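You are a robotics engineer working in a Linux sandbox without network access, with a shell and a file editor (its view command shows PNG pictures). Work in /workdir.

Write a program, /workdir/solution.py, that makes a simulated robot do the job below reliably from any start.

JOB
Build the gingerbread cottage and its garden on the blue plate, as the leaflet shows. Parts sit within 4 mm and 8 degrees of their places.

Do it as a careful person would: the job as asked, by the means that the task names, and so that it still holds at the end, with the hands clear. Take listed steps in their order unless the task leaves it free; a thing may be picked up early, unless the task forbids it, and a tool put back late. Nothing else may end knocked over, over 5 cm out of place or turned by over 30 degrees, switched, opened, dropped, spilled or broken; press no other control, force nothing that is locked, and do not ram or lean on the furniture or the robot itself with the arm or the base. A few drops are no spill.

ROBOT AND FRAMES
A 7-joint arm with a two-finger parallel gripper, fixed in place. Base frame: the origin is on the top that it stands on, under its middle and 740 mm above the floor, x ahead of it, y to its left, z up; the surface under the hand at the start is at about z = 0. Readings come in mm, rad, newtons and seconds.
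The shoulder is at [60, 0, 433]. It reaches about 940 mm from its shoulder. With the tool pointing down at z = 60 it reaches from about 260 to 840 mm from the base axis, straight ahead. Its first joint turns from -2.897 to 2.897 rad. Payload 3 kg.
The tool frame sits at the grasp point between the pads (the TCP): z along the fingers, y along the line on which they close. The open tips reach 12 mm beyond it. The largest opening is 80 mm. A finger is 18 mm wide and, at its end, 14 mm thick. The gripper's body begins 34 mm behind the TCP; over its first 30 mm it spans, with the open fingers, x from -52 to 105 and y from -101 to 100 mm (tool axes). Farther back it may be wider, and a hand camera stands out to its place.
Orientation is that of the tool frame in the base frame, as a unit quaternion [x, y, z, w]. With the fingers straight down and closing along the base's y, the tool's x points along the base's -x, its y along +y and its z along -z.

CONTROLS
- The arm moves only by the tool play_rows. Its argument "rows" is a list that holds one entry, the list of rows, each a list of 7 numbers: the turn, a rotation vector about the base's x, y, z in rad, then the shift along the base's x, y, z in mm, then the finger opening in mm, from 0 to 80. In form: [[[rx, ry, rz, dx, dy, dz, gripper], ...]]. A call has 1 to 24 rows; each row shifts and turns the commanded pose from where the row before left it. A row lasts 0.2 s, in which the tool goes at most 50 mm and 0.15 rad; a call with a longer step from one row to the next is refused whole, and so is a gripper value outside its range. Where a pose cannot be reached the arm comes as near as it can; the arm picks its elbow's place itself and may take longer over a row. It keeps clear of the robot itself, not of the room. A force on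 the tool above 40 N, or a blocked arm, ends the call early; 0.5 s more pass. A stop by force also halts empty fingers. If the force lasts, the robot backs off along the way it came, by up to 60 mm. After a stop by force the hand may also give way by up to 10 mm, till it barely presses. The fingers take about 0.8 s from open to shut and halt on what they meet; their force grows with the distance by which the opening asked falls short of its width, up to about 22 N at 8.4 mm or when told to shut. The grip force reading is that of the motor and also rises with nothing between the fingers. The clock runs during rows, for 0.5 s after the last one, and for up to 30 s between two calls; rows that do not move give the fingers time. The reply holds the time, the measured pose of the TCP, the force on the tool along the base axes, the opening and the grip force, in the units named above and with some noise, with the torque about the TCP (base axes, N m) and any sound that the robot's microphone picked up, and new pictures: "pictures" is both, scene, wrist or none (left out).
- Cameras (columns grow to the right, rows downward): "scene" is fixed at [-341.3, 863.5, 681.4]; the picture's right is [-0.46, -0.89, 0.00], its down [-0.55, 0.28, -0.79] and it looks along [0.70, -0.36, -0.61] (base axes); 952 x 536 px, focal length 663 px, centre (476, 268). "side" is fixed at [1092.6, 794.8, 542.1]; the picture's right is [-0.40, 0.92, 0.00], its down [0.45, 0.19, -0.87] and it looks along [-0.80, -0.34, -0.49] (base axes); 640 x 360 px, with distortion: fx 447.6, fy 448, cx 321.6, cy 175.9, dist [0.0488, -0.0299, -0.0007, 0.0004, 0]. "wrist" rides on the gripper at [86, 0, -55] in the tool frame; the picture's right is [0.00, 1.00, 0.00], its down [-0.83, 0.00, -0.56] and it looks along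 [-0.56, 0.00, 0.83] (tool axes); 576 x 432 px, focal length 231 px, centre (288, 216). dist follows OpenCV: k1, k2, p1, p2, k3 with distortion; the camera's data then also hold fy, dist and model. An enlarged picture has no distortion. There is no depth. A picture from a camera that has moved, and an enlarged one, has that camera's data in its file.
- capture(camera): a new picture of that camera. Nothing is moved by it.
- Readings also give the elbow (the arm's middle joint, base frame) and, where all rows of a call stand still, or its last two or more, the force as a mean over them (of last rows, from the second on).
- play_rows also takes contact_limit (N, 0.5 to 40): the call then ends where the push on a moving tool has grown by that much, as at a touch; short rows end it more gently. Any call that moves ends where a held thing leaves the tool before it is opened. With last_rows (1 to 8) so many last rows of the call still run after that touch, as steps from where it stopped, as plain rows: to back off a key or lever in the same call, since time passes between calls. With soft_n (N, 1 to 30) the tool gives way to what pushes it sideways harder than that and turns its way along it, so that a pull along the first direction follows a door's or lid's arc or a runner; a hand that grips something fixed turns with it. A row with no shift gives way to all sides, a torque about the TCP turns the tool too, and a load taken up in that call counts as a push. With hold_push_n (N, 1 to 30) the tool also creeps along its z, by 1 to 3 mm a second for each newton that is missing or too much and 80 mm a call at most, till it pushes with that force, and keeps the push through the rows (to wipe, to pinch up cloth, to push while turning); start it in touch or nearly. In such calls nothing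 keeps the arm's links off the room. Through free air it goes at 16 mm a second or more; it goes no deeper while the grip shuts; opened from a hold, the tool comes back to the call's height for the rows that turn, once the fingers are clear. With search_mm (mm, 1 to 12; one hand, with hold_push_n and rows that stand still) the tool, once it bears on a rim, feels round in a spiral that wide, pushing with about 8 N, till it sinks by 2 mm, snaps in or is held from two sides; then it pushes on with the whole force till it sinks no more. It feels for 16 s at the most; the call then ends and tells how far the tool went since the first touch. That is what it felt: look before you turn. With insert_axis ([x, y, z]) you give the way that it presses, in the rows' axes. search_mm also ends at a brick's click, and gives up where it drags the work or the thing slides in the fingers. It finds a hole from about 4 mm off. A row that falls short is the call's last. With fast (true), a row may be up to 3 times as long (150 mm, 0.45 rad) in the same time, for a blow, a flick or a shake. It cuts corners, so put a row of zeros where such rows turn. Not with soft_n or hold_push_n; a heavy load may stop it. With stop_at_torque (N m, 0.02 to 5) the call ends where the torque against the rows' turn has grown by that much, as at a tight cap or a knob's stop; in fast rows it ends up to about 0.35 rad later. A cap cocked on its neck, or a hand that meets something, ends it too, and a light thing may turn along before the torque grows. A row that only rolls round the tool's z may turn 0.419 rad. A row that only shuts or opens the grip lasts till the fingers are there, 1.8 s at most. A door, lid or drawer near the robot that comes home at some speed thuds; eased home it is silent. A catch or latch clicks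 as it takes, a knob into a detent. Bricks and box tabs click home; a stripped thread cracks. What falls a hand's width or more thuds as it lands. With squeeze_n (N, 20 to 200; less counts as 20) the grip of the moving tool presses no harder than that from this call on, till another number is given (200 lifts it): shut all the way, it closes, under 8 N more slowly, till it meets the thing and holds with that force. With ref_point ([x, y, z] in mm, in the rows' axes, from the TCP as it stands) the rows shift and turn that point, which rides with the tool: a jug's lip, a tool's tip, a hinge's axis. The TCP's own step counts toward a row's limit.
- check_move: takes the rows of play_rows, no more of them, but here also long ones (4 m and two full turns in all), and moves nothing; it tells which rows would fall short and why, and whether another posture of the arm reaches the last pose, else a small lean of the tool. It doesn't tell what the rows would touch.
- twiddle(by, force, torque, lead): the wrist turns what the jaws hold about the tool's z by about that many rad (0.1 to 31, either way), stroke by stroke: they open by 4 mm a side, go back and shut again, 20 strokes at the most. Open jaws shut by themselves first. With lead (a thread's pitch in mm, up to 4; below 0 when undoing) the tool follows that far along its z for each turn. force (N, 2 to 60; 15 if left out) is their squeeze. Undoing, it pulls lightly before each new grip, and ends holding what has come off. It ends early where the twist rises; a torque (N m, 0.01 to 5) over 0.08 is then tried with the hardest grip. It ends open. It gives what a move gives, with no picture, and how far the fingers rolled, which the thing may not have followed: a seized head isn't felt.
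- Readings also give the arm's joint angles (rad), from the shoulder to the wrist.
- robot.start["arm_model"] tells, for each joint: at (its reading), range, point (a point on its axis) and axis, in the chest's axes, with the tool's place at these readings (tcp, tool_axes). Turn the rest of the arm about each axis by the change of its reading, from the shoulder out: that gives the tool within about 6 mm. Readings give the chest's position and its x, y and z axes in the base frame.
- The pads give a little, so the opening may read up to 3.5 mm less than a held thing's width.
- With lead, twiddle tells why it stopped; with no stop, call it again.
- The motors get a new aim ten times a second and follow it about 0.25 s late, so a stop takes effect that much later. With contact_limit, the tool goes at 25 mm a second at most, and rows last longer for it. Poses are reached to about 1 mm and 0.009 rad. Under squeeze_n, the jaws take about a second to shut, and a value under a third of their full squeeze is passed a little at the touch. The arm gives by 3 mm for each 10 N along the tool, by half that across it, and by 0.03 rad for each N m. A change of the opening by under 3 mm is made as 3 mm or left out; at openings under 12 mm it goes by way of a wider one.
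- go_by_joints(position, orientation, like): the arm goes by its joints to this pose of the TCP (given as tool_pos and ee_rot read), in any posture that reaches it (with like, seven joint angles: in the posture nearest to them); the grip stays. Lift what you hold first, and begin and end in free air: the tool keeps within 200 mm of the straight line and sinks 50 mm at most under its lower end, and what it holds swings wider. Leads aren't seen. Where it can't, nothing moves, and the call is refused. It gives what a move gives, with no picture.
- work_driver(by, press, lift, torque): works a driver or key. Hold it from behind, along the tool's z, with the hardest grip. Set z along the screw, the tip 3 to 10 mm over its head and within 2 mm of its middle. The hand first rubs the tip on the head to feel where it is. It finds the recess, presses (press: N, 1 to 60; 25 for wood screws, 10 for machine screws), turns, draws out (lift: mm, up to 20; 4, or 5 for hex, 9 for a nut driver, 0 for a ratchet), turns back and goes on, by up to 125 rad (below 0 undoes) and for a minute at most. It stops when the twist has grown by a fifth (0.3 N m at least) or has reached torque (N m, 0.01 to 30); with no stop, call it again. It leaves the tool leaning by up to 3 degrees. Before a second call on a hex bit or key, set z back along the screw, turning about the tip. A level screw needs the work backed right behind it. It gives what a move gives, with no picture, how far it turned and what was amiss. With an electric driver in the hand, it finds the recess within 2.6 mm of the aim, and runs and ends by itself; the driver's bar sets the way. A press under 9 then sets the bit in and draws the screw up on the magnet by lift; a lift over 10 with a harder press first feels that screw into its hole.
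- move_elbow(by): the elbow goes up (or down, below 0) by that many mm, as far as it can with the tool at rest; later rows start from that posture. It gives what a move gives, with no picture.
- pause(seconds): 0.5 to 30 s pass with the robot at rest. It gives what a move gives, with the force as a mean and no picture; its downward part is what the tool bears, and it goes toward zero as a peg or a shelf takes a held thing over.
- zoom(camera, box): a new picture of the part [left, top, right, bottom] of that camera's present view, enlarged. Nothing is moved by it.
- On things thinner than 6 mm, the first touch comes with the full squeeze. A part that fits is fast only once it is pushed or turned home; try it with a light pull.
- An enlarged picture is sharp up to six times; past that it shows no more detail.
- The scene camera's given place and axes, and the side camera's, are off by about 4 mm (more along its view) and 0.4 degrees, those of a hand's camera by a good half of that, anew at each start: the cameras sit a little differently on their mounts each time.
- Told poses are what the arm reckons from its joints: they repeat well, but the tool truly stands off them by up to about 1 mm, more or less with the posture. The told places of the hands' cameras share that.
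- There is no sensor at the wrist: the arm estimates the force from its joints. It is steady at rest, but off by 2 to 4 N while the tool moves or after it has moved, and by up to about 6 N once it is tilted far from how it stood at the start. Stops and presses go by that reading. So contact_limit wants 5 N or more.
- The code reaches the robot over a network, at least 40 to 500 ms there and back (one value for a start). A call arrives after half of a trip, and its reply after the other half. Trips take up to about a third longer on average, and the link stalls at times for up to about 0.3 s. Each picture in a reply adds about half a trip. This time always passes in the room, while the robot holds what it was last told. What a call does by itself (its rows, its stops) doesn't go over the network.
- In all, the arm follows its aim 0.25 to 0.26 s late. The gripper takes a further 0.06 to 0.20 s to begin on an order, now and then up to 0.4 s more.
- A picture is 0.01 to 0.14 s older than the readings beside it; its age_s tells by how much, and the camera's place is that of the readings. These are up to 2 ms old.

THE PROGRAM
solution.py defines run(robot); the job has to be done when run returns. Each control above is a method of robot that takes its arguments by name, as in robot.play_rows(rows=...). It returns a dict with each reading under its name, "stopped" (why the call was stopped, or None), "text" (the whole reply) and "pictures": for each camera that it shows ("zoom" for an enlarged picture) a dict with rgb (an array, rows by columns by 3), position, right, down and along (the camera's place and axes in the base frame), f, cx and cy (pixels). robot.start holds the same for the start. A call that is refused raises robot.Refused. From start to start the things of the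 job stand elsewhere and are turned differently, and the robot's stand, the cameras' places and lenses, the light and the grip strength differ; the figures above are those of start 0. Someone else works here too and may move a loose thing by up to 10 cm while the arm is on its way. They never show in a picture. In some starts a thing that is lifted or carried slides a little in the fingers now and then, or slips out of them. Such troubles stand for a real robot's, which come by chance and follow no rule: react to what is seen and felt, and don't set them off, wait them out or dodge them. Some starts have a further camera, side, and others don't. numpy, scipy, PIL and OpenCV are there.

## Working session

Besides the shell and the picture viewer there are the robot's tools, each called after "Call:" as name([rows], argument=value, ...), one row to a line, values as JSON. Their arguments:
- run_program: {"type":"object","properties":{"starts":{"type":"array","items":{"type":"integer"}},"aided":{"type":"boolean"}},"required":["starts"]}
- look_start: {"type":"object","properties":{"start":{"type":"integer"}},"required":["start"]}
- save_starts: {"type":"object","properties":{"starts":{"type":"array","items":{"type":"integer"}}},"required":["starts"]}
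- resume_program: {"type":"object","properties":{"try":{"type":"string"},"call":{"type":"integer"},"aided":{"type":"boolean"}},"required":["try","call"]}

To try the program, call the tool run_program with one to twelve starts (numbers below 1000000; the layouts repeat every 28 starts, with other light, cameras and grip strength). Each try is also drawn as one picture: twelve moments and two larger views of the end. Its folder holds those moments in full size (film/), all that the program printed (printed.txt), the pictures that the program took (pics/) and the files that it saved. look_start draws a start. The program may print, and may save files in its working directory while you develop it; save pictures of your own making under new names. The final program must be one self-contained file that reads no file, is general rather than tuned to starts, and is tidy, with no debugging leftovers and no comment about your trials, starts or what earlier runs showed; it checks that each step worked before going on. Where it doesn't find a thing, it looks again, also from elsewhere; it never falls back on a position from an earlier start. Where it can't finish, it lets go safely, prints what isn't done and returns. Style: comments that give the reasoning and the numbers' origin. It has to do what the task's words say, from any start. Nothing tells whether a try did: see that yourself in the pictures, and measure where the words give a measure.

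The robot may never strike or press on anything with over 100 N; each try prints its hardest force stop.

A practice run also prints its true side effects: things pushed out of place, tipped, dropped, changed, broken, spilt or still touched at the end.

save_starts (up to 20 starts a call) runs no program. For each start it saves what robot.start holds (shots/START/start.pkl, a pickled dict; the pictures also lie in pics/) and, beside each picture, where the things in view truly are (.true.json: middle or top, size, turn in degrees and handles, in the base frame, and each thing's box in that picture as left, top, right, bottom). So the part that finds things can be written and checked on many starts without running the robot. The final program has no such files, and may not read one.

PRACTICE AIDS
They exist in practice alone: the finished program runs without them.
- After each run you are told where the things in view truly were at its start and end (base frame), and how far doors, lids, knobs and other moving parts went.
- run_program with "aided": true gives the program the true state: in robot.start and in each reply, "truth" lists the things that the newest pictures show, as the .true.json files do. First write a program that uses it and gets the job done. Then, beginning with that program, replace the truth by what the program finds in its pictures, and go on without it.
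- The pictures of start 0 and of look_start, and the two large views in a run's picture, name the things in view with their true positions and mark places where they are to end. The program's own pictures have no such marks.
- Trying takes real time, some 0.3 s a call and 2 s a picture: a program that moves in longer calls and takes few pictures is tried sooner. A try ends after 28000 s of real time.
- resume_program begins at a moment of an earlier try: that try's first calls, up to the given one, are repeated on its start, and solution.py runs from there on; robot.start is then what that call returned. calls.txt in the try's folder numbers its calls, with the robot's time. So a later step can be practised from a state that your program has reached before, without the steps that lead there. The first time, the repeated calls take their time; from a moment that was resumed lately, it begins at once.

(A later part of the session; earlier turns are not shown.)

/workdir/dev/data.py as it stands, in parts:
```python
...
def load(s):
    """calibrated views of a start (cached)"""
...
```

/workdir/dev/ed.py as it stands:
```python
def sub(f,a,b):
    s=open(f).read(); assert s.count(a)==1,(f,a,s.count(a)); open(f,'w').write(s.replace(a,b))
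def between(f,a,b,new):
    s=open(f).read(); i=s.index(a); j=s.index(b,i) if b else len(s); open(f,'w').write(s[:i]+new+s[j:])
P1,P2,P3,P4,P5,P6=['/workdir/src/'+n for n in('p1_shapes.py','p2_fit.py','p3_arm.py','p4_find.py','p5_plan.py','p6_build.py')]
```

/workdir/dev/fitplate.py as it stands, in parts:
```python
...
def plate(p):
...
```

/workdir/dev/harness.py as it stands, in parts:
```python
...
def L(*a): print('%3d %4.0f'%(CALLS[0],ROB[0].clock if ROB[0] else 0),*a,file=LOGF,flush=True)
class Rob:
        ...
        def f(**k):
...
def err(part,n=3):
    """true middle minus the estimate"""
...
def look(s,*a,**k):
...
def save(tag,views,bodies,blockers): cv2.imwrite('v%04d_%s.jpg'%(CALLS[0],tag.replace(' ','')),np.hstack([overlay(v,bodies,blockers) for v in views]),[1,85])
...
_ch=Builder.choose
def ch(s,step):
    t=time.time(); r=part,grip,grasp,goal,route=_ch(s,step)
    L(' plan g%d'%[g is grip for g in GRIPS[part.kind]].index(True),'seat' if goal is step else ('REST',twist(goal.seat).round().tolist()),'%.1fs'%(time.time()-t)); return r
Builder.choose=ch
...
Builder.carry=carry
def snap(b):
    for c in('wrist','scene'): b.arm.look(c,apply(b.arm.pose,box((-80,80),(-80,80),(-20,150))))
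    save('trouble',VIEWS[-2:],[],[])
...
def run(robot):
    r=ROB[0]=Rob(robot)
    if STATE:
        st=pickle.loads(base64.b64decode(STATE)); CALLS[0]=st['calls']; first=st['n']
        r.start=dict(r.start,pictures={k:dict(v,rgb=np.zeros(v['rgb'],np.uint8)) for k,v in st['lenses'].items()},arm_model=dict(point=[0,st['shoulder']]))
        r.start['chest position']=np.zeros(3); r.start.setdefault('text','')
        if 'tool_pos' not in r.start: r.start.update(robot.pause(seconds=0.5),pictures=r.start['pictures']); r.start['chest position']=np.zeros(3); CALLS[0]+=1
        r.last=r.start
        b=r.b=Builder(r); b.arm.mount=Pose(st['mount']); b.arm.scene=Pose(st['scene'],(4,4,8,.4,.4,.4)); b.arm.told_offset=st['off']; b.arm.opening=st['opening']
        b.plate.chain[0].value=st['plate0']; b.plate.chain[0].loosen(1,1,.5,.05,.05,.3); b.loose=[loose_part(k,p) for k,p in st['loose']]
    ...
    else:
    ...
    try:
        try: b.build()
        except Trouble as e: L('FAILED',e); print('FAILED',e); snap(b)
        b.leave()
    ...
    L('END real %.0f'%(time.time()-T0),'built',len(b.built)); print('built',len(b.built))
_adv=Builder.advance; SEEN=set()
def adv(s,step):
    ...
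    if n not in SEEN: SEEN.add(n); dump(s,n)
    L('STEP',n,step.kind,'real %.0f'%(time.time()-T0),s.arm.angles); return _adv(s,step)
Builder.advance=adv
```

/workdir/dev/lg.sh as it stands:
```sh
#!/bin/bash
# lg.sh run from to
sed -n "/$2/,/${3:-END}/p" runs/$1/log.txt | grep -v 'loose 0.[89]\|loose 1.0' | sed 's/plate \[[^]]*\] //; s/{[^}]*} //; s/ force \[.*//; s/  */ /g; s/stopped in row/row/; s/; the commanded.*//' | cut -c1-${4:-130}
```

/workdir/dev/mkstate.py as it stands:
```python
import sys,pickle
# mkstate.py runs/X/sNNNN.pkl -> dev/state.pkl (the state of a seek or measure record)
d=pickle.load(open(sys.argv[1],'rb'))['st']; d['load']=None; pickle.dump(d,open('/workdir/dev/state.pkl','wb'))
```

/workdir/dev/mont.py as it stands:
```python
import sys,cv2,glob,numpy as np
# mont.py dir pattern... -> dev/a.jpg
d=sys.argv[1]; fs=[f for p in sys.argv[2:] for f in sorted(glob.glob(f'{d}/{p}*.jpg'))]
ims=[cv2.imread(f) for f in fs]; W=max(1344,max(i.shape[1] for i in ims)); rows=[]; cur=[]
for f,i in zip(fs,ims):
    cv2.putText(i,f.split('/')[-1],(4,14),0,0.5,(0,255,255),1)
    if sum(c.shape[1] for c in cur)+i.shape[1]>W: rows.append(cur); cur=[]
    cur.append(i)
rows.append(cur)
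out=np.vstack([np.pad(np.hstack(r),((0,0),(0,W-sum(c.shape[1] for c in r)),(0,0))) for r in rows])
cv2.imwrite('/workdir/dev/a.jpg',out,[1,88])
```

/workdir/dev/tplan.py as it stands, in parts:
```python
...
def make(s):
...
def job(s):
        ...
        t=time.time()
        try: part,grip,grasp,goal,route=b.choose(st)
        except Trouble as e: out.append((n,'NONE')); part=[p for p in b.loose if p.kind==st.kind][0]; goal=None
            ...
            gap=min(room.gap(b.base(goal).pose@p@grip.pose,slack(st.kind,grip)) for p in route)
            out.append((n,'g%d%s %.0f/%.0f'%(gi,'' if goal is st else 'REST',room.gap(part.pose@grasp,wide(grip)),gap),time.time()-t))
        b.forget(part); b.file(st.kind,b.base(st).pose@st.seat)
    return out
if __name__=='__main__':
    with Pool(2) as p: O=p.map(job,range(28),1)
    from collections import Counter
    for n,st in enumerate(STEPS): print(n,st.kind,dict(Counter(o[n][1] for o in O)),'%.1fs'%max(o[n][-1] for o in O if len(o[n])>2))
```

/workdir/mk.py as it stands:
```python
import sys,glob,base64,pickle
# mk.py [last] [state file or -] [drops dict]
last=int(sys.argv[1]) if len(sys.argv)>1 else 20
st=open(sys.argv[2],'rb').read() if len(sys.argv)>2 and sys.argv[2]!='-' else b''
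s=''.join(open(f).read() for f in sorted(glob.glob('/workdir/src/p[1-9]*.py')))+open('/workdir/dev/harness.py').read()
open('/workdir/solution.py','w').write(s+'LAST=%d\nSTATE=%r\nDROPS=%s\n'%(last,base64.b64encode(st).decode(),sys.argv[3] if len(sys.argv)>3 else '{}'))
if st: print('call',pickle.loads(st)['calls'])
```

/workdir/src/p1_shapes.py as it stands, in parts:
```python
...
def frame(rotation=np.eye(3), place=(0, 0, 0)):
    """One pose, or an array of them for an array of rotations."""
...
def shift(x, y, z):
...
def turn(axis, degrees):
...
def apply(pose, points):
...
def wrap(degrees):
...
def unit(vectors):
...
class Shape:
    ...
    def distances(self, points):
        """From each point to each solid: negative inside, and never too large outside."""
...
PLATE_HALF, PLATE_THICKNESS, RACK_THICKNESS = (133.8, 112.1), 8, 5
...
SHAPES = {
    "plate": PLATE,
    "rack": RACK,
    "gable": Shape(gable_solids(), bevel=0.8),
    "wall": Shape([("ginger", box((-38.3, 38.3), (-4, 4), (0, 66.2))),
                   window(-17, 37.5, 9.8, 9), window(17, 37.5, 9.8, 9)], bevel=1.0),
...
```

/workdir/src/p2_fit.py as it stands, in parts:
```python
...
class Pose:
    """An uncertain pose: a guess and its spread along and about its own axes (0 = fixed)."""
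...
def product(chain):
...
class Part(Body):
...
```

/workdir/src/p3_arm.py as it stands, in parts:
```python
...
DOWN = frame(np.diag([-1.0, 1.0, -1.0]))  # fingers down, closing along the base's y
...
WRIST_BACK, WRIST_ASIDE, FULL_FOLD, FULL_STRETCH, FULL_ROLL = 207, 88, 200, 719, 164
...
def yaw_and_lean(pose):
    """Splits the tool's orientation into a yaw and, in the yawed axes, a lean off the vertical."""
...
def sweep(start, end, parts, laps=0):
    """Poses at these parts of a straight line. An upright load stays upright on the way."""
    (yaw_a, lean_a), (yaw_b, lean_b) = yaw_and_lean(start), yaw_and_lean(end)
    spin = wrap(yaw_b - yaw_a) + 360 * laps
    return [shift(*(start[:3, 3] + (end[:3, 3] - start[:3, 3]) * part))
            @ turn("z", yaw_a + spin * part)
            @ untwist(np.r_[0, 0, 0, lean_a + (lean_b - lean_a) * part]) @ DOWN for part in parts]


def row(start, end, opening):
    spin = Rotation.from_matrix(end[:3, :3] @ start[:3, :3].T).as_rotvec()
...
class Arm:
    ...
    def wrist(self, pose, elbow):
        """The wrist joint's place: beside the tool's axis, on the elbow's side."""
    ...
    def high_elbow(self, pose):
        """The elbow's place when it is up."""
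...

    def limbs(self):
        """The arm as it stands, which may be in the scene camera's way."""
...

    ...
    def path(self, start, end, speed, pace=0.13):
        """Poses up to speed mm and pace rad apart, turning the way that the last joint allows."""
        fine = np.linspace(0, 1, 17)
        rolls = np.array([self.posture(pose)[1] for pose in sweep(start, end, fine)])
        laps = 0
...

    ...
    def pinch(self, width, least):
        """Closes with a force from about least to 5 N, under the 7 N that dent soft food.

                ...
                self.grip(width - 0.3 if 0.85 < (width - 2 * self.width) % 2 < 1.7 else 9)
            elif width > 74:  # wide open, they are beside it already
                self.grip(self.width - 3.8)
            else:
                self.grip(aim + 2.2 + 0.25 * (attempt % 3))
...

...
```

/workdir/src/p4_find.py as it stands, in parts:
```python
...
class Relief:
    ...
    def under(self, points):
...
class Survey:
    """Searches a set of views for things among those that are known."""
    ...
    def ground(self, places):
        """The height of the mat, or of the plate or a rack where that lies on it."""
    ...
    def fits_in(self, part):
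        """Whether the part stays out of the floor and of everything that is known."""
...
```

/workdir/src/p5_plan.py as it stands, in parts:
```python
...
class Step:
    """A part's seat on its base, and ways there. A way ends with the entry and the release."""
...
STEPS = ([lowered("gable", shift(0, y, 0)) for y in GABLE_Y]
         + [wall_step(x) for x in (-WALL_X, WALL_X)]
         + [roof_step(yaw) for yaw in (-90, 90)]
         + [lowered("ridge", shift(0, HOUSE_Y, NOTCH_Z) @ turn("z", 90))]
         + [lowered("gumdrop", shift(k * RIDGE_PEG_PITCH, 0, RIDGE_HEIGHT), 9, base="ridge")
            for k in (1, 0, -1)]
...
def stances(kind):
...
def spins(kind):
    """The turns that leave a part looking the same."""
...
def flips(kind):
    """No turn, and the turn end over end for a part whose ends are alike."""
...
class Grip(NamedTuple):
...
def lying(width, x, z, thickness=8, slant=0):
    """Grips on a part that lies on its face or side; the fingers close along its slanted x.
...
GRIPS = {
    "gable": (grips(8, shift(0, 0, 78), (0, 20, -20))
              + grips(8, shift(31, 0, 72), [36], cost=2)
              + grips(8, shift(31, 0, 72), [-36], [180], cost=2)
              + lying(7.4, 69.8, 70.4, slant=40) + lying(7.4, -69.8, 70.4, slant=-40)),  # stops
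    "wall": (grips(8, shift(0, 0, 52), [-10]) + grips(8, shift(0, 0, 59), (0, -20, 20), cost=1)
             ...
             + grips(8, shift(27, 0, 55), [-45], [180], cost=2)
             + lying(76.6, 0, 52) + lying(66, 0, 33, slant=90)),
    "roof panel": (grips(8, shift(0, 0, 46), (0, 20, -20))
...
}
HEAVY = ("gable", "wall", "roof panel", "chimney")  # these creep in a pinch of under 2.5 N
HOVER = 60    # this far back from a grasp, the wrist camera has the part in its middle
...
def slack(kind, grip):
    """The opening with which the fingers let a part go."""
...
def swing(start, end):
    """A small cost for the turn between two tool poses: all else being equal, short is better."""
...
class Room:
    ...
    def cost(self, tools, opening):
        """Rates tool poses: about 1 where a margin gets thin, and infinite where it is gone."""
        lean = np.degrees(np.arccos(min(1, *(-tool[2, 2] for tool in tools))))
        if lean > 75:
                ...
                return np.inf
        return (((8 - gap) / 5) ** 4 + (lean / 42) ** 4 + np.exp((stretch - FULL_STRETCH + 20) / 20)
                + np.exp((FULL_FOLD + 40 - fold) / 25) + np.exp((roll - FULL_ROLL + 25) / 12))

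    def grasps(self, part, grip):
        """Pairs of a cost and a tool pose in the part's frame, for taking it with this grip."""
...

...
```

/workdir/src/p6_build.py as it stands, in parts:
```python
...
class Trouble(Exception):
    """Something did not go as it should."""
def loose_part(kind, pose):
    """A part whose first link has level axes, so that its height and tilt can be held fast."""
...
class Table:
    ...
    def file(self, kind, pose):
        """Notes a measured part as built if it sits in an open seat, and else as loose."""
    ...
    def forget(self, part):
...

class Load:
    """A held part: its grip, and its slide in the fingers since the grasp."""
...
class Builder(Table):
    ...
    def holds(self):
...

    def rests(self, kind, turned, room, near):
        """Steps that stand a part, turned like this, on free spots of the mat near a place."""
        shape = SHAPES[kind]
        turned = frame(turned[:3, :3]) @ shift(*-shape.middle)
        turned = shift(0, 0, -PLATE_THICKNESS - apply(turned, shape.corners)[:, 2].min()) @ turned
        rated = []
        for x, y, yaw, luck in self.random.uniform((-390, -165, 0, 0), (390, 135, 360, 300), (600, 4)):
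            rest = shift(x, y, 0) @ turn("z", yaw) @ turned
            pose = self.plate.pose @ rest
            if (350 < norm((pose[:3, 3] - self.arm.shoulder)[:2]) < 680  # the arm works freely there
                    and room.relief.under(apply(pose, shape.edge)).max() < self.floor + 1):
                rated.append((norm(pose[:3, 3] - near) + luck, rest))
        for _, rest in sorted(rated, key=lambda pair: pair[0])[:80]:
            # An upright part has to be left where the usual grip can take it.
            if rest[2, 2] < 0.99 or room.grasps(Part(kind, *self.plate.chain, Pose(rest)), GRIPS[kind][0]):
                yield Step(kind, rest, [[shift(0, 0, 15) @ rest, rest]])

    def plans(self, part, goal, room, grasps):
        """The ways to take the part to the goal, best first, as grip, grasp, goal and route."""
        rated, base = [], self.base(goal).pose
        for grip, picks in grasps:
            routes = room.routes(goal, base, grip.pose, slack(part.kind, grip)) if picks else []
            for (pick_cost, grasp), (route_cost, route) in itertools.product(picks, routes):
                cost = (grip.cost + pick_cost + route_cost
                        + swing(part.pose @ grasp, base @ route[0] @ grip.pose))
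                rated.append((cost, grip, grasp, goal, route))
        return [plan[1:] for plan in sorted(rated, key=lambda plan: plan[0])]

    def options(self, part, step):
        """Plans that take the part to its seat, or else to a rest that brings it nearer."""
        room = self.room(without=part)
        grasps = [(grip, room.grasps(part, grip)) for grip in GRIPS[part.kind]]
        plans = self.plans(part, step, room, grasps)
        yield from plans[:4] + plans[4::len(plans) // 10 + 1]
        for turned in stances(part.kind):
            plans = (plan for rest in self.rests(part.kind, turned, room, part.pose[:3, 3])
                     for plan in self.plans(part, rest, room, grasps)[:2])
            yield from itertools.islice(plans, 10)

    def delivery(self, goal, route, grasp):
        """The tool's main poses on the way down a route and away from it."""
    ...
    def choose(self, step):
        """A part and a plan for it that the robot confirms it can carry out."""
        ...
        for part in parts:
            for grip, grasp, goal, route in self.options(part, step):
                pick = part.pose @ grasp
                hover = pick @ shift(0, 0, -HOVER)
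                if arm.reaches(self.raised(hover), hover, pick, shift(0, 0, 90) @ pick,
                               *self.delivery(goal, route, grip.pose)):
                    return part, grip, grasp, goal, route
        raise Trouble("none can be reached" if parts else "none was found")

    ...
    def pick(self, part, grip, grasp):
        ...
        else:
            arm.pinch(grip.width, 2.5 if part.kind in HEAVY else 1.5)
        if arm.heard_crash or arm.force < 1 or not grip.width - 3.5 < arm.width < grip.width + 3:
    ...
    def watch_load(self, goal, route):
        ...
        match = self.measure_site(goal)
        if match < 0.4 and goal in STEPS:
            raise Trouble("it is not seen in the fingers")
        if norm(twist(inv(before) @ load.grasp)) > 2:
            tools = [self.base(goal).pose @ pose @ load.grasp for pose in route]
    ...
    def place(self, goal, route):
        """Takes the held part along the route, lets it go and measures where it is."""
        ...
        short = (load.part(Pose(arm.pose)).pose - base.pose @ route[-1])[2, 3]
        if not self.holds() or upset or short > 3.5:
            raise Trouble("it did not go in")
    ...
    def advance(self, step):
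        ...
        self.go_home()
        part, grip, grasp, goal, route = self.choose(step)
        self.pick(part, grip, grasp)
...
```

```bash
cd /workdir/dev; export OMP_NUM_THREADS=1; cat > t2.py <<'E'
from ed import *
sub(P3,'''            elif width > 74:  # wide open, they are beside it already
                self.grip(self.width - 3.8)
''','')
sub(P3,'''        fine = np.linspace(0, 1, 17)
''','''        (yaw_a, lean_a), (yaw_b, lean_b) = yaw_and_lean(start), yaw_and_lean(end)
        if norm(lean_b - lean_a) > 52 and abs(wrap(yaw_b - yaw_a)) > 20:
            # The hand turns while it is upright, or it might come in line with the forearm.
            stops = [start, shift(*start[:3, 3]) @ turn("z", yaw_a) @ DOWN,
                     shift(*end[:3, 3]) @ turn("z", yaw_b) @ DOWN, end]
            return sum((self.path(a, b, speed, pace) for a, b in zip(stops, stops[1:])), [])
        fine = np.linspace(0, 1, 17)
''')
sub(P3,'''    def limbs(self):''','''    def bend(self, pose):
        """The sine of the wrist's bend; it counts less where the tool is flatter than the forearm.

        Near 0 the wrist is singular, and the arm gets by only with its elbow low.
        """
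        elbow = self.high_elbow(pose)
        forearm = unit(self.wrist(pose, elbow) - elbow)
        side = unit(np.cross(forearm, (0, 0, 1)))
        up = pose[:3, 2] @ np.cross(side, forearm)
        return np.hypot(pose[:3, 2] @ side, min(up, 0)) - max(up, 0)

    def limbs(self):''')
sub(P5,'''                + np.exp((FULL_FOLD + 40 - fold) / 25) + np.exp((roll - FULL_ROLL + 25) / 12))
''','''                + np.exp((FULL_FOLD + 40 - fold) / 25) + np.exp((roll - FULL_ROLL + 25) / 12)
                + np.exp((0.3 - self.arm.bend(tools[0])) / 0.15))
''')
sub(P5,"             + lying(76.6, 0, 52) + lying(66, 0, 33, slant=90)),","             + lying(65.8, 0, 33, slant=90)),")
sub(P5,'''HEAVY = ("gable", "wall", "roof panel", "chimney")  # these creep in a pinch of under 2.5 N''',
'''HEAVY = ("gable", "wall", "roof panel", "chimney")  # by their faces, these creep in under 2.5 N''')
sub(P6,"arm.pinch(grip.width, 2.5 if part.kind in HEAVY else 1.5)","arm.pinch(grip.width, 2.5 if part.kind in HEAVY and grip.width < 25 else 1.5)")
between(P6,"    def rests(self","    def delivery",'''    def rests(self, kind, turned, room, near):
        """Steps that stand a part, turned like this, on free spots of the mat near a place."""
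        shape = SHAPES[kind]
        turned = frame(turned[:3, :3]) @ shift(*-shape.middle)
        turned = shift(0, 0, -PLATE_THICKNESS - apply(turned, shape.corners)[:, 2].min()) @ turned
        rated = []
        for x, y, yaw, luck in self.random.uniform((-390, -165, 0, 0), (390, 135, 360, 300), (600, 4)):
            rest = shift(x, y, 0) @ turn("z", yaw) @ turned
            pose = self.plate.pose @ rest
            if (350 < norm((pose[:3, 3] - self.arm.shoulder)[:2]) < 680  # the arm works freely there
                    and room.relief.under(apply(pose, shape.edge)).max() < self.floor + 1):
                rated.append((norm(pose[:3, 3] - near) + luck, rest))
        # The part has to be left where it can well be taken again: by the usual grip if it is
        # upright, and else by one that can stand it up.
        onward = GRIPS[kind][:1] if turned[2, 2] > 0.99 else GRIPS[kind]
        for _, rest in sorted(rated, key=lambda pair: pair[0])[:120]:
            part = Part(kind, *self.plate.chain, Pose(rest))
            if any(cost < 5 for grip in onward if grip.pose[2, 2] < -0.3
                   for cost, _ in room.grasps(part, grip)):
                yield Step(kind, rest, [[shift(0, 0, 15) @ rest, rest]])

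    def plans(self, part, goal, room, grasps):
        """The ways to take the part to the goal, best first."""
        plans, base = [], self.base(goal).pose
        for grip, picks in grasps:
            routes = room.routes(goal, base, grip.pose, slack(part.kind, grip)) if picks else []
            for (pick_cost, grasp), (route_cost, route) in itertools.product(picks, routes):
                cost = (grip.cost + pick_cost + route_cost
                        + swing(part.pose @ grasp, base @ route[0] @ grip.pose))
                plans.append(Plan(cost, part, grip, grasp, goal, route))
        return sorted(plans, key=lambda plan: plan.cost)

    def options(self, part, step):
        """Plans that take the part to its seat, or else to a rest that brings it nearer."""
        room = self.room(without=part)
        grasps = [(grip, room.grasps(part, grip)) for grip in GRIPS[part.kind]]
        plans = self.plans(part, step, room, grasps)
        yield from plans[:4] + plans[4::len(plans) // 10 + 1]
        for turned in stances(part.kind):
            plans = (plan for rest in self.rests(part.kind, turned, room, part.pose[:3, 3])
                     for plan in self.plans(part, rest, room, grasps)[:2])
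            yield from sorted(itertools.islice(plans, 20), key=lambda plan: plan.cost)

''')
sub(P6,'''            for grip, grasp, goal, route in self.options(part, step):
                pick = part.pose @ grasp
''','''            for plan in self.options(part, step):
                pick = part.pose @ plan.grasp
''')
sub(P6,'''                               *self.delivery(goal, route, grip.pose)):
                    return part, grip, grasp, goal, route
''','''                               *self.delivery(plan.goal, plan.route, plan.grip.pose)):
                    return plan
''')
sub(P6,"        part, grip, grasp, goal, route = self.choose(step)","        _, part, grip, grasp, goal, route = self.choose(step)")
sub(P6,'''class Load:''','''class Plan(NamedTuple):
    cost: float
    part: Part
    grip: Grip
    grasp: np.ndarray  # the grip's pose, or its like on a part that looks the same when turned
    goal: Step
    route: list


class Load:''')
sub(P6,'''        if match < 0.4 and goal in STEPS:
            raise Trouble("it is not seen in the fingers")
''','''        if not self.holds() or match < 0.4 and goal in STEPS:
            raise Trouble("it is not in the fingers as it was")
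''')
sub(P6,"        if not self.holds() or upset or short > 3.5:","        if upset or short > 3.5:")
sub('harness.py',"r=part,grip,grasp,goal,route=_ch(s,step)","r=cost,part,grip,grasp,goal,route=_ch(s,step)")
sub('harness.py',"L(' plan g%d'%[g is grip for g in GRIPS[part.kind]].index(True),","L(' plan g%d'%[g is grip for g in GRIPS[part.kind]].index(True),'%.1f'%cost,")
sub('tplan.py',"try: part,grip","try: cost,part,grip")
sub('tplan.py',"dict(Counter(o[n][1] for o in O)),","dict(Counter(o[n][1] for o in O)),'cost',np.percentile([o[n][2] for o in O if len(o[n])>2],[50,90,100]).round(1),")
sub('tplan.py',",time.time()-t))",",cost,time.time()-t))")
E
python3 t2.py; time python3 tplan.py
```

```text
0 gable {'g0 8/8': 14, 'g1 7/8': 14} cost [0.7 0.8 0.8] 0.2s
1 gable {'g0 8/8': 28} cost [0.4 0.4 0.5] 0.2s
2 wall {'g0 8/4': 13, 'g1 8/4': 15} cost [2.3 2.4 2.5] 0.2s
3 wall {'g1 8/3': 28} cost [2.6 2.7 2.9] 0.2s
4 roof panel {'g0 8/8': 25, 'g4 2/8': 2, 'g3 3/8': 1} cost [ 6.2  7.  12.3] 0.3s
5 roof panel {'g0 8/4': 28} cost [4.3 4.8 9.8] 0.2s
6 ridge {'g0 8/2': 28} cost [3.3 3.4 3.4] 0.1s
7 gumdrop {'g0 5/7': 28} cost [0.7 0.8 1.4] 0.6s
8 gumdrop {'g0 5/7': 28} cost [0.6 0.7 1.2] 0.6s
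9 gumdrop {'g0 5/7': 28} cost [0.5 0.6 1. ] 0.6s
10 chimney {'g0 8/7': 27, 'g2 8/5': 1} cost [2.  2.6 4.6] 0.2s
11 door {'g0 8/3': 28} cost [5.7 6.  6.1] 0.1s
12 tree {'g2 8/8': 27, 'g0 8/7': 1} cost [2.2 2.7 5.4] 0.2s
13 tree {'g1 8/8': 26, 'g0 8/7': 1, 'g2 8/8': 1} cost [0.9 1.1 1.1] 0.2s
14 post {'g0 8/7': 28} cost [0.8 0.9 1. ] 1.7s
15 post {'g0 8/4': 28} cost [1.7 1.9 2.3] 1.3s
16 post {'g0 8/4': 27, 'g1 8/6': 1} cost [2.9 3.9 4.9] 1.4s
17 post {'g1 8/8': 15, 'g0 8/5': 11, 'g1 5/8': 1, 'g1 6/8': 1} cost [5.2 6.3 8.1] 1.4s
18 stem {'g0 5/8': 28} cost [3.  3.  3.1] 1.2s
19 cap {'g2 5/8': 27, 'g2 5/7': 1} cost [2.5 2.8 3.3] 1.2s<string>:1373: RuntimeWarning: invalid value encountered in arccos

real	2m21.506s
user	4m39.511s
sys	0m0.260s
```

```bash
cd /workdir/dev; export OMP_NUM_THREADS=1; cat > t2.py <<'E'
from ed import *
between(P5,"        return (((8 - gap) / 5) ** 4","    def grasps",'''        singular = np.exp((0.3 - self.arm.bend(tools[0])) / 0.15)
        return (((8 - gap) / 5) ** 4 + (lean / 42) ** 4 * (1 + singular)
                + np.exp((stretch - FULL_STRETCH + 20) / 20) + np.exp((FULL_FOLD + 40 - fold) / 25)
                + np.exp((roll - FULL_ROLL + 25) / 12))

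''')
sub(P5,"lean = np.degrees(np.arccos(min(1, *(-tool[2, 2] for tool in tools))))","lean = np.degrees(np.arccos(np.clip(min(-tool[2, 2] for tool in tools), 0, 1)))")
E
python3 t2.py; time python3 tplan.py
```

```text
0 gable {'g0 8/8': 28} cost [0. 0. 0.] 0.2s
1 gable {'g0 8/8': 28} cost [0.  0.  0.1] 0.2s
2 wall {'g0 8/4': 28} cost [0.9 0.9 1. ] 0.2s
3 wall {'g0 8/4': 28} cost [1.  1.1 1.1] 0.2s
4 roof panel {'g0 8/8': 27, 'g3 3/8': 1} cost [2.1 2.2 4.9] 0.3s
5 roof panel {'g0 8/4': 28} cost [2.4 2.4 2.9] 0.2s
6 ridge {'g0 8/2': 28} cost [3. 3. 3.] 0.1s
7 gumdrop {'g0 5/7': 28} cost [0.1 0.1 0.1] 0.6s
8 gumdrop {'g0 5/7': 28} cost [0.1 0.1 0.1] 0.7s
9 gumdrop {'g0 5/7': 28} cost [0.1 0.1 0.1] 0.7s
10 chimney {'g0 8/7': 27, 'g2 8/5': 1} cost [0.1 0.3 2.6] 0.2s
11 door {'g0 8/3': 28} cost [5.7 6.  6.2] 0.1s
12 tree {'g2 8/8': 15, 'g0 8/7': 13} cost [0.7 0.8 0.9] 0.2s
13 tree {'g0 8/7': 28} cost [0.  0.  0.1] 0.2s
14 post {'g0 8/7': 28} cost [0.7 0.8 0.9] 1.8s
15 post {'g0 8/4': 28} cost [1.6 1.8 2.1] 1.4s
16 post {'g0 8/4': 27, 'g1 8/6': 1} cost [2.8 3.8 4.9] 1.4s
17 post {'g1 8/8': 15, 'g0 8/5': 11, 'g1 5/8': 1, 'g1 6/8': 1} cost [5.3 6.4 8.6] 1.6s
18 stem {'g0 5/8': 28} cost [3. 3. 3.] 1.3s
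19 cap {'g2 5/8': 28} cost [2.4 2.6 3.1] 1.3s
real	2m35.310s
user	5m6.451s
sys	0m0.194s
```

```bash
cd /workdir/dev; export OMP_NUM_THREADS=1; cat > tfall.py <<'E'
from tplan import *
from collections import Counter
def scene(s,n):
    b=make(s)
    for st in STEPS[:n+1]:
        part=min((p for p in b.loose if p.kind==st.kind),key=lambda p:norm((p.pose[:3,3]-b.arm.shoulder)[:2])); b.forget(part)
        if st is not STEPS[n]: b.file(st.kind,b.base(st).pose@st.seat)
    return b,part
def job(a):
    n,seed=a; r=np.random.default_rng(seed*100+n); s=int(r.integers(28)); b,part=scene(s,n); st=STEPS[n]; sh=part.shape
    S=Survey([],b.floor,b.things); goal=(b.base(st).pose@st.seat)[:3,3]
    for k in range(3000):
        t=r.uniform(0,.8); xy=part.pose[:3,3]*(1-t)+goal*t+r.normal(0,30,3)
        R=turn('z',r.uniform(0,360))@turn('x',90)@turn('z',180*r.integers(2))
        if st.kind in('ridge',): R=turn('z',r.uniform(0,360))@turn('x',r.choice([90,-90]))
        if st.kind in('cap','gumdrop') and r.uniform()<.5: R=turn('z',r.uniform(0,360))@turn('x',180)
        R=R@shift(*-sh.middle); P=shift(xy[0],xy[1],0)@R; c=apply(P,sh.edge[::5]); g=S.ground(c).max()
        q=apply(inv(b.plate.pose),c)
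        if np.abs(q[:,0]).max()>430 or q[:,1].min()<-195 or q[:,1].max()>165: continue
        P=shift(0,0,g-c[:,2].min())@P
        for up in (0,12):
            p=loose_part(st.kind,shift(0,0,up)@P)
            if S.fits_in(p) and all((t.shape.distances(apply(inv(t.pose)@p.pose,sh.skin-.5*sh.normal)).min()>0) for t in b.things): break
            if sh.radius<30: up=None; break
        else: continue
        if up is not None: break
    b.loose=[x for x in b.loose]; others=[x for x in b.loose if x.kind==st.kind]; b.file(st.kind,p.pose); p=b.loose[-1]; at=(inv(b.plate.pose)@p.pose@shift(*sh.middle))[:3,3].round().astype(int).tolist(); chain=[]; t0=time.time()
    for k in range(5):
        plan=next(b.options(p,st),None)
        if plan is None: return n,'NONE'+'>'.join(chain),s,at,round(P[2,2]),time.time()-t0
        chain.append('g%d'%[g is plan.grip for g in GRIPS[st.kind]].index(True)+('!' if plan.cost>25 else ''))
        if plan.goal is st: return n,'ok%d'%len(chain)+'!'*any('!' in c for c in chain),s,at,0,time.time()-t0
        b.forget(p); b.file(st.kind,b.plate.pose@plan.goal.seat); p=b.loose[-1]
    return n,'LOOP',s,at,round(P[2,2]),time.time()-t0
if __name__=='__main__':
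    N=int(sys.argv[1])
    for n in map(int,sys.argv[2:]):
        with Pool(2) as p: O=p.map(job,[(n,k) for k in range(N)],1)
        print(n,STEPS[n].kind,dict(Counter(o[1] for o in O)),'%.0fs'%max(o[-1] for o in O),[o[2:5] for o in O if not o[1].startswith('ok')][:5],flush=True)
E
timeout 570 python3 tfall.py 16 0 1 2 3 4 5 6 10 11 12
```

```text
0 gable {'ok1': 12, 'ok2': 2, 'NONE': 2} 0s [(5, [-103, 87, 17], 0), (2, [-135, 102, 17], 0)]
1 gable {'ok1': 7, 'NONE': 5, 'ok2': 4} 0s [(8, [-149, 53, 17], 0), (12, [-190, 53, 17], 0), (8, [-138, 32, 17], 0), (6, [-191, 50, 17], 0), (25, [-288, 62, 14], 0)]
2 wall {'ok3': 9, 'NONE': 7} 1s [(5, [-135, 15, 17], 0), (5, [-163, 34, 17], 0), (5, [-144, 3, 5], 0), (10, [-139, -23, 5], 0), (16, [-220, -1, 14], 0)]
3 wall {'ok3': 11, 'NONE': 4, 'ok2': 1} 1s [(18, [-148, -27, 17], 0), (23, [-114, -4, 17], 0), (8, [-135, -29, 5], 0), (27, [-97, -49, 17], 0)]
4 roof panel {'ok1': 10, 'NONE': 6} 0s [(19, [89, 51, 16], 0), (20, [184, 107, 16], 0), (25, [223, 98, 13], 0), (24, [84, 72, 16], 0), (5, [112, 40, 16], 0)]
5 roof panel {'ok1': 9, 'NONE': 7} 0s [(15, [147, 22, 16], 0), (8, [141, 51, 16], 0), (6, [136, 28, 16], 0), (16, [132, 22, 16], 0), (26, [192, 62, 16], 0)]
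6 ridge {'ok3': 4, 'NONE': 11, 'ok3!': 1} 1s [(15, [-6, -99, 21], 0), (14, [-42, -120, 21], 0), (22, [8, -51, 21], 0), (22, [19, -105, 21], 0), (16, [-20, -87, 21], 0)]
10 chimney {'ok1': 10, 'NONE': 6} 2s [(3, [74, 109, 24], 0), (10, [103, 137, 4], 0), (7, [316, 91, 4], 0), (12, [241, 78, 21], 0), (3, [270, 109, 21], 0)]
11 door {'NONE': 11, 'ok2': 5} 1s [(3, [143, -70, 4], 0), (13, [147, -4, 4], 0), (4, [158, -39, 4], 0), (21, [146, -47, 4], 0), (9, [132, -66, 4], 0)]
12 tree {'NONE': 7, 'ok2': 9} 1s [(17, [119, 15, 4], 0), (5, [150, 26, 4], 0), (9, [147, -29, 4], 0), (19, [172, -21, 16], 0), (21, [208, -63, 13], 0)]
```

```bash
cd /workdir; grep -h -B1 -A1 "left the tool" runs/0[2-4]*/log.txt | grep -c "left the"; for f in runs/0[1-4]*/log.txt; do grep -H "STOP.*left the tool\|heard: thud" $f | sed 's/runs.//; s/.log.txt//; s/play_rows stopped in//; s/the held thing//' | cut -c1-170 | head -4; done | head -50; sed -n 299,307p runs/036_start5/calls.txt; ls runs | tr '\n' ' '
```

```text
59
015_start0:144  205 STOP  row 2:  left the tool [0.0, 0.5, 0.2]
017_start3: 26   41 STOP  row 2:  left the tool [0.3, -0.6, 2.2]
017_start3: 68  108 STOP  row 2:  left the tool [-0.2, -0.2, 2.3]
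017_start3: 89  141 STOP  row 1:  left the tool [0.5, 0.2, 0.7]
017_start3:107  169 STOP  row 2:  left the tool [1.0, 1.0, 1.4]
018_start3: 37   58 STOP  row 2:  left the tool [0.3, 0.0, 0.9]
018_start3: 99  154 STOP  row 2:  left the tool [0.3, 1.0, 2.3]
019_start3: 26   41 STOP  row 2:  left the tool [0.8, -0.8, 1.5]
019_start3: 30   48 STOP  row 2:  left the tool [0.8, -0.8, 1.5]
019_start3: 64  100 STOP  row 2:  left the tool [0.8, 0.2, 0.4]
019_start3: 66  103 STOP  row 2:  left the tool [1.0, 0.3, 0.2]
020_start3:142  192 STOP  row 1:  left the tool [0.9, 0.0, 0.3]
020_start3:145  196 STOP  row 1:  left the tool [0.8, 0.0, 0.2]
020_start3:148  200 STOP  row 1:  left the tool [0.7, 0.1, 0.2]
020_start3:151  204 STOP  row 1:  left the tool [0.8, 0.1, 0.3]
021_start3: 27   45 STOP  row 1:  left the tool [0.3, -1.1, 1.2]
021_start3: 33   57 STOP  row 1:  left the tool [0.3, -1.2, 1.3]
021_start3: 42   76 STOP  row 1:  left the tool [0.5, 0.0, 1.2]
021_start3: 45   81 STOP  row 1:  left the tool [0.5, -0.2, 1.1]
022_start1: 99  134 STOP  row 2:  left the tool [-0.1, -0.1, 0.6]
022_start6: 40   53 STOP  row 2:  left the tool [0.1, -1.0, -1.5]
022_start6: 48   62 STOP  row 2:  left the tool [0.1, -0.9, -1.7]
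022_start6:123  162 STOP  row 2:  left the tool [0.5, -1.0, -0.4]
022_start6:125  165 STOP  row 2:  left the tool [0.7, -1.1, -0.3]
024_start3: 98  140 STOP  row 1:  left the tool [0.9, -0.2, 0.4]
024_start3:115  162 STOP  row 1:  left the tool [0.7, 0.3, 0.9]
024_start3:150  211 STOP  row 1:  left the tool [-0.2, 0.2, 0.7]
024_start3:159  222 STOP  row 1:  left the tool [1.1, 0.5, 0.4]
025_start3:221  307 STOP  row 1:  left the tool [0.7, -0.2, 0.9]
025_start6:196  250 STOP  row 1:  left the tool [-0.9, -1.5, -0.2]
025_start6:234  299 STOP  row 1:  left the tool [0.8, -0.3, 0.0]
028_start1:176  238 STOP  row 5:  left the tool [-0.3, 0.4, -1.8]
028_start6: 68  107 STOP  row 4:  left the tool [-0.8, 0.3, 0.5]
028_start6: 68  107 TEXT ['heard: thud']
029_start3:112  181 STOP  row 3:  left the tool [1.4, 0.2, 0.7]
031_start25:606  862 TEXT ['the forearm leant on something, up to 20 N', 'heard: thud']
031_start3:1283  856 STOP  row 5:  left the tool [0.1, 0.8, -0.3] [187.5, 449.5, 110.5] 7.1 0.1
031_start3:1459 1098 STOP  row 2:  left the tool [-0.1, -0.5, 1.3] [-13.2, 476.2, 24.9] 19.3 3.3
032_start1:294  396 STOP  row 3:  left the tool [-0.2, -0.1, -2.6] [43.6, 349.7, 83.6] 6.8 0.0
032_start1:820 1056 STOP  row 16:  left the tool [1.6, -0.6, -1.7] [423.5, 568.5, 94.2] 0.0 16.7
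032_start25:417  633 STOP  row 2:  left the tool [0.2, 1.5, -0.2] [510.8, 331.4, 23.6] 17.3 3.4
032_start25:447  671 STOP  row 2:  left the tool [0.2, 0.4, 0.7] [549.9, 293.8, 22.8] 17.3 3.7
032_start25:649  974 STOP  row 22:  left the tool [-2.4, 0.6, 0.3] [725.4, 80.0, 126.8] 0.7 0.1
032_start3:120  201 STOP  row 14:  left the tool [0.3, -0.7, 3.0] [467.5, 438.5, 178.1] 6.9 0.0
032_start3:120  201 TEXT ['heard: thud']
032_start6:509  642 STOP  row 2:  left the tool [-0.7, -0.5, 0.2] [62.7, 259.5, 113.9] 19.4 3.5
032_start6:512  650 STOP  row 3:  left the tool [-1.2, -0.9, -2.2] [327.6, 255.4, 230.7] 19.4 3.3
032_start6:513  652 STOP  row 7:  left the tool [-1.7, -0.4, -1.8] [390.3, 253.1, 269.4] 19.4 3.3
036_start1:1104 1356 STOP  row 2:  left the tool [0.9, -0.4, 0.9] [633.7, 481.5, 23.5] 35.3 2.4
036_start25:108  181 STOP  row 2:  left the tool [-0.4, -0.2, 1.1] [706.9, -120.5, 94.5] 7.8 2.9
299 383.3 s play_rows
300 384.5 s play_rows
301 385.8 s play_rows
302 391.3 s play_rows
303 392.4 s play_rows
304 392.7 s zoom
305 392.9 s zoom
306 393.2 s zoom
307 394.2 s zoom
002_start1 004_start14 005_start14 006_start18 007_start18 008_start0 008_start1 008_start10 008_start12 008_start20 008_start22 008_start25 008_start26 008_start3 008_start6 008_start8 008_start9 009_start0 010_start0 011_start0 012_start0 013_start0 014_start0 015_start0 016_start0 017_start3 018_start3 019_start3 020_start3 021_start3 022_start0 022_start1 022_start6 023_start0 023_start3 024_start0 024_start3 025_start3 025_start6 026_start0 026_start1 026_start3 026_start6 027_start0 028_start1 028_start6 029_start2 029_start3 029_start4 029_start5 030_start1 030_start3 030_start5 030_start6 031_start1 031_start25 031_start3 031_start6 032_start1 032_start25 032_start3 032_start6 033_start3 034_start3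 035_start1 035_start25 035_start6 036_start1 036_start25 036_start3 036_start5 037_start5 038_start5 039_start5 040_start5 
```

```bash
cd /workdir/dev; export OMP_NUM_THREADS=1; python3 - <<'E'
s=open('tfall.py').read()
s=s.replace("def job(a):\n","def fall(a):\n").replace("    b.loose=[x for x in b.loose]; others=[x for x in b.loose if x.kind==st.kind]; b.file(st.kind,p.pose); p=b.loose[-1];","    b.file(st.kind,p.pose); return b,st,b.loose[-1],s\ndef job(a):\n    n=a[0]; b,st,p,s=fall(a); sh=p.shape; P=p.pose;")
open('tfall.py','w').write(s)
E
cat > t.py <<'E'
from tfall import *
def ly(width,x,z,th=8,slant=0,leans=(0,-24,36),rolls=(0,)):
    pads=shift(x,min(0,th/2-11.8),z)@turn('y',slant)@turn('x',90)
    return [Grip(width,pads@turn('z',yaw)@DOWN@turn('x',ro)@turn('y',l)@shift(0,0,-3),0) for yaw in(90,270) for l in leans for ro in rolls]
def sets(k,**o):
    return {'gable':ly(7.4,69.8,70.4,slant=40,**o)+ly(7.4,-69.8,70.4,slant=-40,**o),
    'wall':sum((ly(65.8,x,33,slant=90,**o) for x in(0,-25,25)),[])+sum((ly(76,0,z,**o) for z in(10,33,56)),[]),
    'roof panel':sum((ly(58,x,29,slant=90,**o) for x in(0,-25,25,-50,50)),[]),
    'ridge':sum((ly(20,x,10,18,slant=90,**o) for x in(-18,18,-52,52)),[]),
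    'chimney':sum((ly(19.5,0,z,22,**o) for z in(15,45,75,105)),[]),
    'door':ly(30,0,37,**o)+ly(30,0,10,**o)+ly(51,0,25.5,slant=90,**o),
    'tree':ly(36,0,43,**o)+ly(24,0,63,**o)+ly(22,0,7,**o)+ly(48,0,20,**o),
    'post':sum((ly(12,0,z,12,**o) for z in(5,20,35)),[])+ly(40,0,20,12,slant=90,**o)}[k]
def job2(a):
    b,st,p,s=fall(a); room=b.room(p); k=st.kind
    def ok(G,extra):
        return any(room.cost([p.pose@f@sp@g.pose@shift(0,0,-back) for back in(0,25,HOVER)],min(80,g.width+extra))<60 for g in G for f in flips(k) for sp in spins(k))
    L=(0,-12,12,-24,24,36,45)
    return ok(GRIPS[k],14),ok(sets(k),14),ok(sets(k),7),ok(sets(k,leans=L),7),ok(sets(k,leans=L,rolls=(0,-12,12)),7)
for n in (0,1,2,3,4,5,6,10,11,12,14):
    with Pool(2) as p: O=p.map(job2,[(n,k) for k in range(30)],1)
    print(n,STEPS[n].kind,np.mean(O,0).round(2).tolist(),flush=True)
E
timeout 570 python3 t.py
```

```text
0 gable [1.0, 1.0, 1.0, 1.0, 1.0]
1 gable [0.97, 0.97, 0.93, 0.97, 0.97]
2 wall [0.7, 1.0, 1.0, 1.0, 1.0]
3 wall [0.8, 1.0, 1.0, 1.0, 1.0]
4 roof panel [0.5, 0.87, 0.9, 0.93, 0.97]
5 roof panel [0.6, 0.97, 0.97, 1.0, 1.0]
6 ridge [0.63, 0.97, 0.97, 1.0, 1.0]
10 chimney [0.67, 0.93, 0.97, 0.97, 1.0]
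11 door [0.43, 0.77, 0.8, 0.87, 0.87]
12 tree [0.83, 0.87, 0.87, 0.93, 1.0]
14 post [0.93, 1.0, 1.0, 1.0, 1.0]
```

```bash
cd /workdir/dev; export OMP_NUM_THREADS=1; python3 - <<'E'
from ed import *
sub('harness.py',"def snap(b):","""_pick=Builder.pick
def pick_(s,part,grip,grasp):
    _pick(s,part,grip,grasp)
    if part.pose[2,2]<0.9:
        p=s.load.part(Pose(s.arm.pose)); c=apply(p.pose,p.shape.corners); V=[s.arm.look('wrist',c,25),s.arm.look('scene',c,40)]
        L(' lifted',err(p,2),'w',s.arm.width,s.arm.force); save('lifted',V,[p],s.things)
Builder.pick=pick_
def snap(b):""")
sub('harness.py',"    L('STEP',n,step.kind","    TRIES[n]+=1\n    if TRIES[n]>MAXTRY: raise SystemExit\n    L('STEP',n,step.kind")
sub('harness.py',"SEEN=set()","SEEN=set(); TRIES=collections.Counter(); MAXTRY=7")
sub('harness.py',"        except Trouble as e: L('FAILED',e)","        except (Trouble,SystemExit) as e: L('FAILED',e)")
E
cd ..; python3 mk.py 1 runs/036_start25/state00.pkl '{0:[(0.3,0)]}'
```

```text
call 54
```

Call:
resume_program(try="036_start25", call=54, aided=true)

```text
start 25: the program ran to its end; ended at 225 s after 96 calls; force stops 0; side effects: none; picture: runs/041_start25/film.png
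truly, at the start (base frame, mm): cottage plate middle [574.0, 78.0, 28.0], turned 135.0 degrees; gingerbread gable middle [707.0, -121.0, 67.0], turned 135.0 degrees; gingerbread gable middle [672.0, -156.0, 67.0], turned 135.0 degrees; gingerbread wall middle [778.0, -50.0, 46.0], turned 135.0 degrees; gingerbread wall middle [743.0, -85.0, 46.0], turned 135.0 degrees; gingerbread roof panel middle [376.0, 213.0, 42.0], turned 135.0 degrees; gingerbread roof panel middle [341.0, 178.0, 42.0], turned 135.0 degrees; wafer ridge middle [688.0, 191.0, 23.0], turned -135.0 degrees; orange gumdrop middle [550.0, 294.0, 17.0], turned 135.0 degrees; orange gumdrop middle [511.0, 333.0, 17.0], turned 135.0 degrees; orange gumdrop middle [473.0, 372.0, 17.0], turned 135.0 degrees; biscuit door middle [447.0, 283.0, 39.0], turned 135.0 degrees; biscuit tree middle [436.0, 224.0, 53.0], turned 135.0 degrees; biscuit tree middle [388.0, 272.0, 53.0], turned 135.0 degrees; fudge chimney middle [260.0, 274.0, 71.0], turned 135.0 degrees; peppermint post middle [909.0, -68.0, 28.0], turned 135.0 degrees
truly, at the end (base frame, mm): cottage plate middle [574.0, 78.0, 28.0], turned 135.0 degrees; gingerbread gable middle [533.0, 36.0, 70.0], turned 135.0 degrees; gingerbread gable middle [603.0, -166.0, 17.0], turned 134.0 degrees; gingerbread wall middle [778.0, -50.0, 46.0], turned 135.0 degrees; gingerbread wall middle [743.0, -85.0, 46.0], turned 135.0 degrees; gingerbread roof panel middle [376.0, 213.0, 42.0], turned 135.0 degrees; gingerbread roof panel middle [341.0, 178.0, 42.0], turned 135.0 degrees; wafer ridge middle [688.0, 191.0, 23.0], turned -135.0 degrees; orange gumdrop middle [550.0, 294.0, 17.0], turned 135.0 degrees; orange gumdrop middle [511.0, 333.0, 17.0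], turned 135.0 degrees; orange gumdrop middle [473.0, 372.0, 17.0], turned 135.0 degrees; biscuit door middle [447.0, 283.0, 39.0], turned 135.0 degrees; biscuit tree middle [436.0, 224.0, 53.0], turned 135.0 degrees; biscuit tree middle [388.0, 272.0, 53.0], turned 135.0 degrees; fudge chimney middle [260.0, 274.0, 71.0], turned 135.0 degrees; peppermint post middle [909.0, -68.0, 28.0], turned 135.0 degrees
T 0 forced drop; built 1
```

```bash
cd /workdir; dev/lg.sh 041_start25 'STEP 0' END 150 | grep -v "CHECK" | head -24; ls runs/041_start25/v*seek*; python3 dev/mont.py runs/041_start25 $(cd runs/041_start25; ls v*trouble* | cut -c1-5)
```

```text
 54 73 STEP 0 gable real 41 [ 0.6 -0.1 0.3 2.6 0.1 0.6 1.1]
 56 77 plan g0 0.0 seat 0.5s
 77 109 pinch 14 8.5 8.8 9.9 9.9 9.9 9.2 7.8/4.1
 79 113 FORCED DROP [-197.1 88.5 66.2]
 81 116 TROUBLE gable forced drop [-154.9 81.9 147.6]
 84 118 grip 21 -> 20.7 0.0
 95 133 review dropped unbuilt [] gab 0.96 0/1 wal 0.98 1/1 wal 0.94 1/0 rac 0.74 1/0
 95 133 seek 1 missing [] 8s ('gable', [-196.0, 97.0, 11.0], 'ERR [-2. 1. -2.] tilt 104/99')
 95 133 STEP 0 gable real 91 [ 0.3 0.2 -0.4 2.3 0.1 0.7 0.9]
 97 149 plan g0 0.0 seat 1.1s
120 184 pinch 16 9.5 9.2 8.2 8.2 8.5 9.2 8.5 7.8/4.1
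125 189 held 0.96 0.95 sl [ 0. -0.4] part [ 1.1 0.1 0.7 0.1 -0.2 0. ] ERR [ 1. -0. -1.] tilt 0/0 gain 3.3
129 193 held 0.96 0.92 sl [-0.2 -0.3] part [ 1.1 0.1 0.7 0.1 -0.2 0. ] ERR [ 1. -1. -1.] tilt 0/0 gain 2.3
130 197 move err [0.2 0.4 0.9] [ 0. -0.1 -0.2] w 7.8 4.5
133 197 held 0.96 0.93 sl [-0.4 -0.6] part [0.5 0. 1.3 0.1 0.2 0. ] ERR [ 0. 0. -1.] tilt 0/0 gain 3.5
134 200 grip 16 -> 15.6 0.0
138 202 built 0.96 0.91 sl [-0.5 -1. ] part [-0.4 -0.2 0.1 0. 0. 0. ] ERR [-0. 0. -1.] tilt 0/0
149 218 review dropped unbuilt [] rid 0.92 1/1 tre 0.87 1/2 gab 0.93 1/0
149 218 seek 0 missing [] 0s
150 224 END real 166 built 1
runs/041_start25/v0095_seek.jpg
runs/041_start25/v0149_seek.jpg
```

View /workdir/runs/041_start25/film.png

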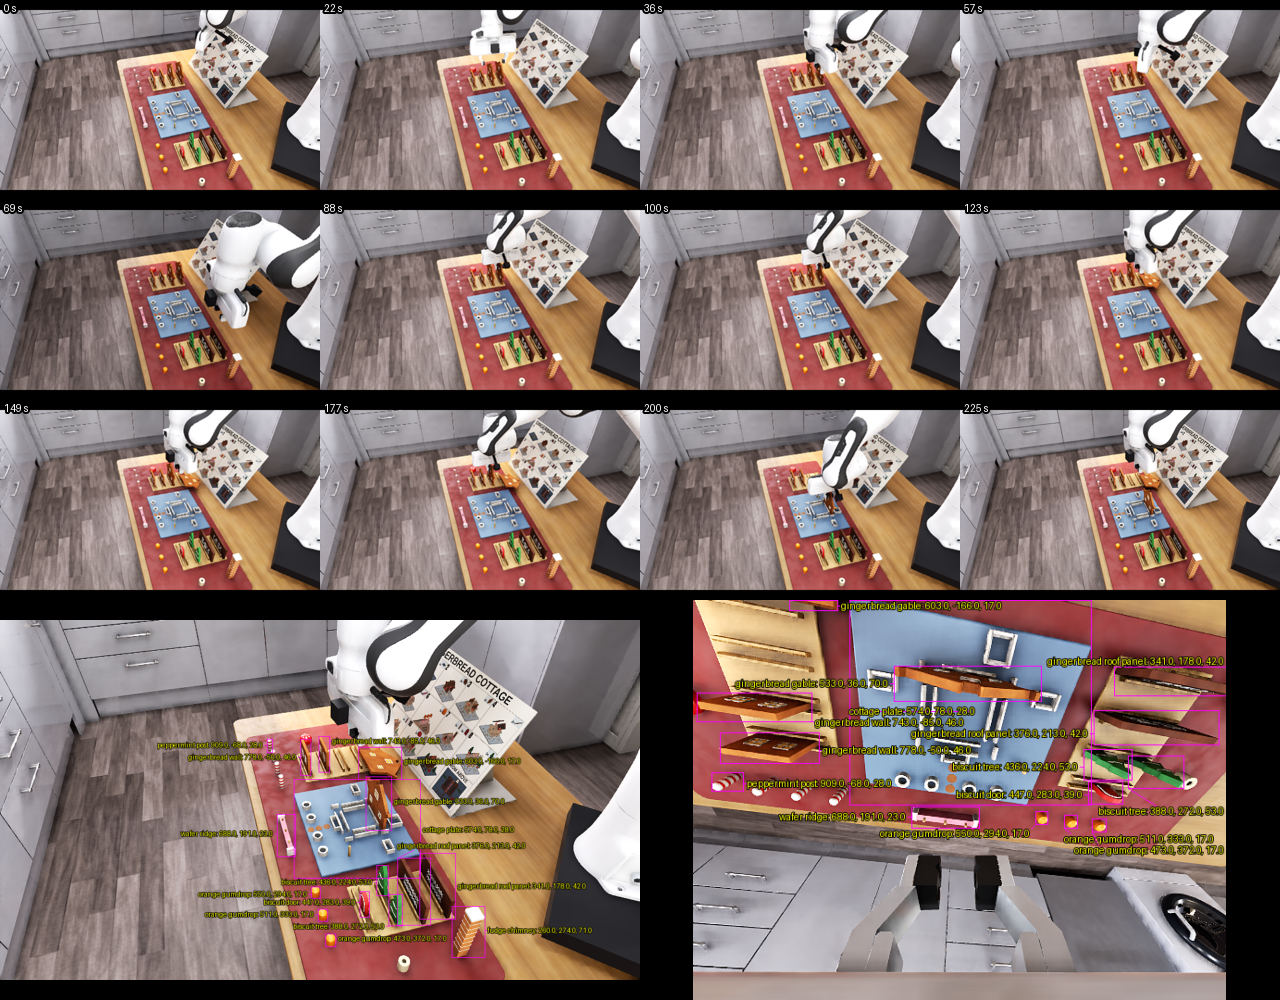

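```bash
cd /workdir; python3 dev/mkstate.py runs/041_start25/s0149.pkl; python3 mk.py 2 dev/state.pkl
```

```text
call 149
```

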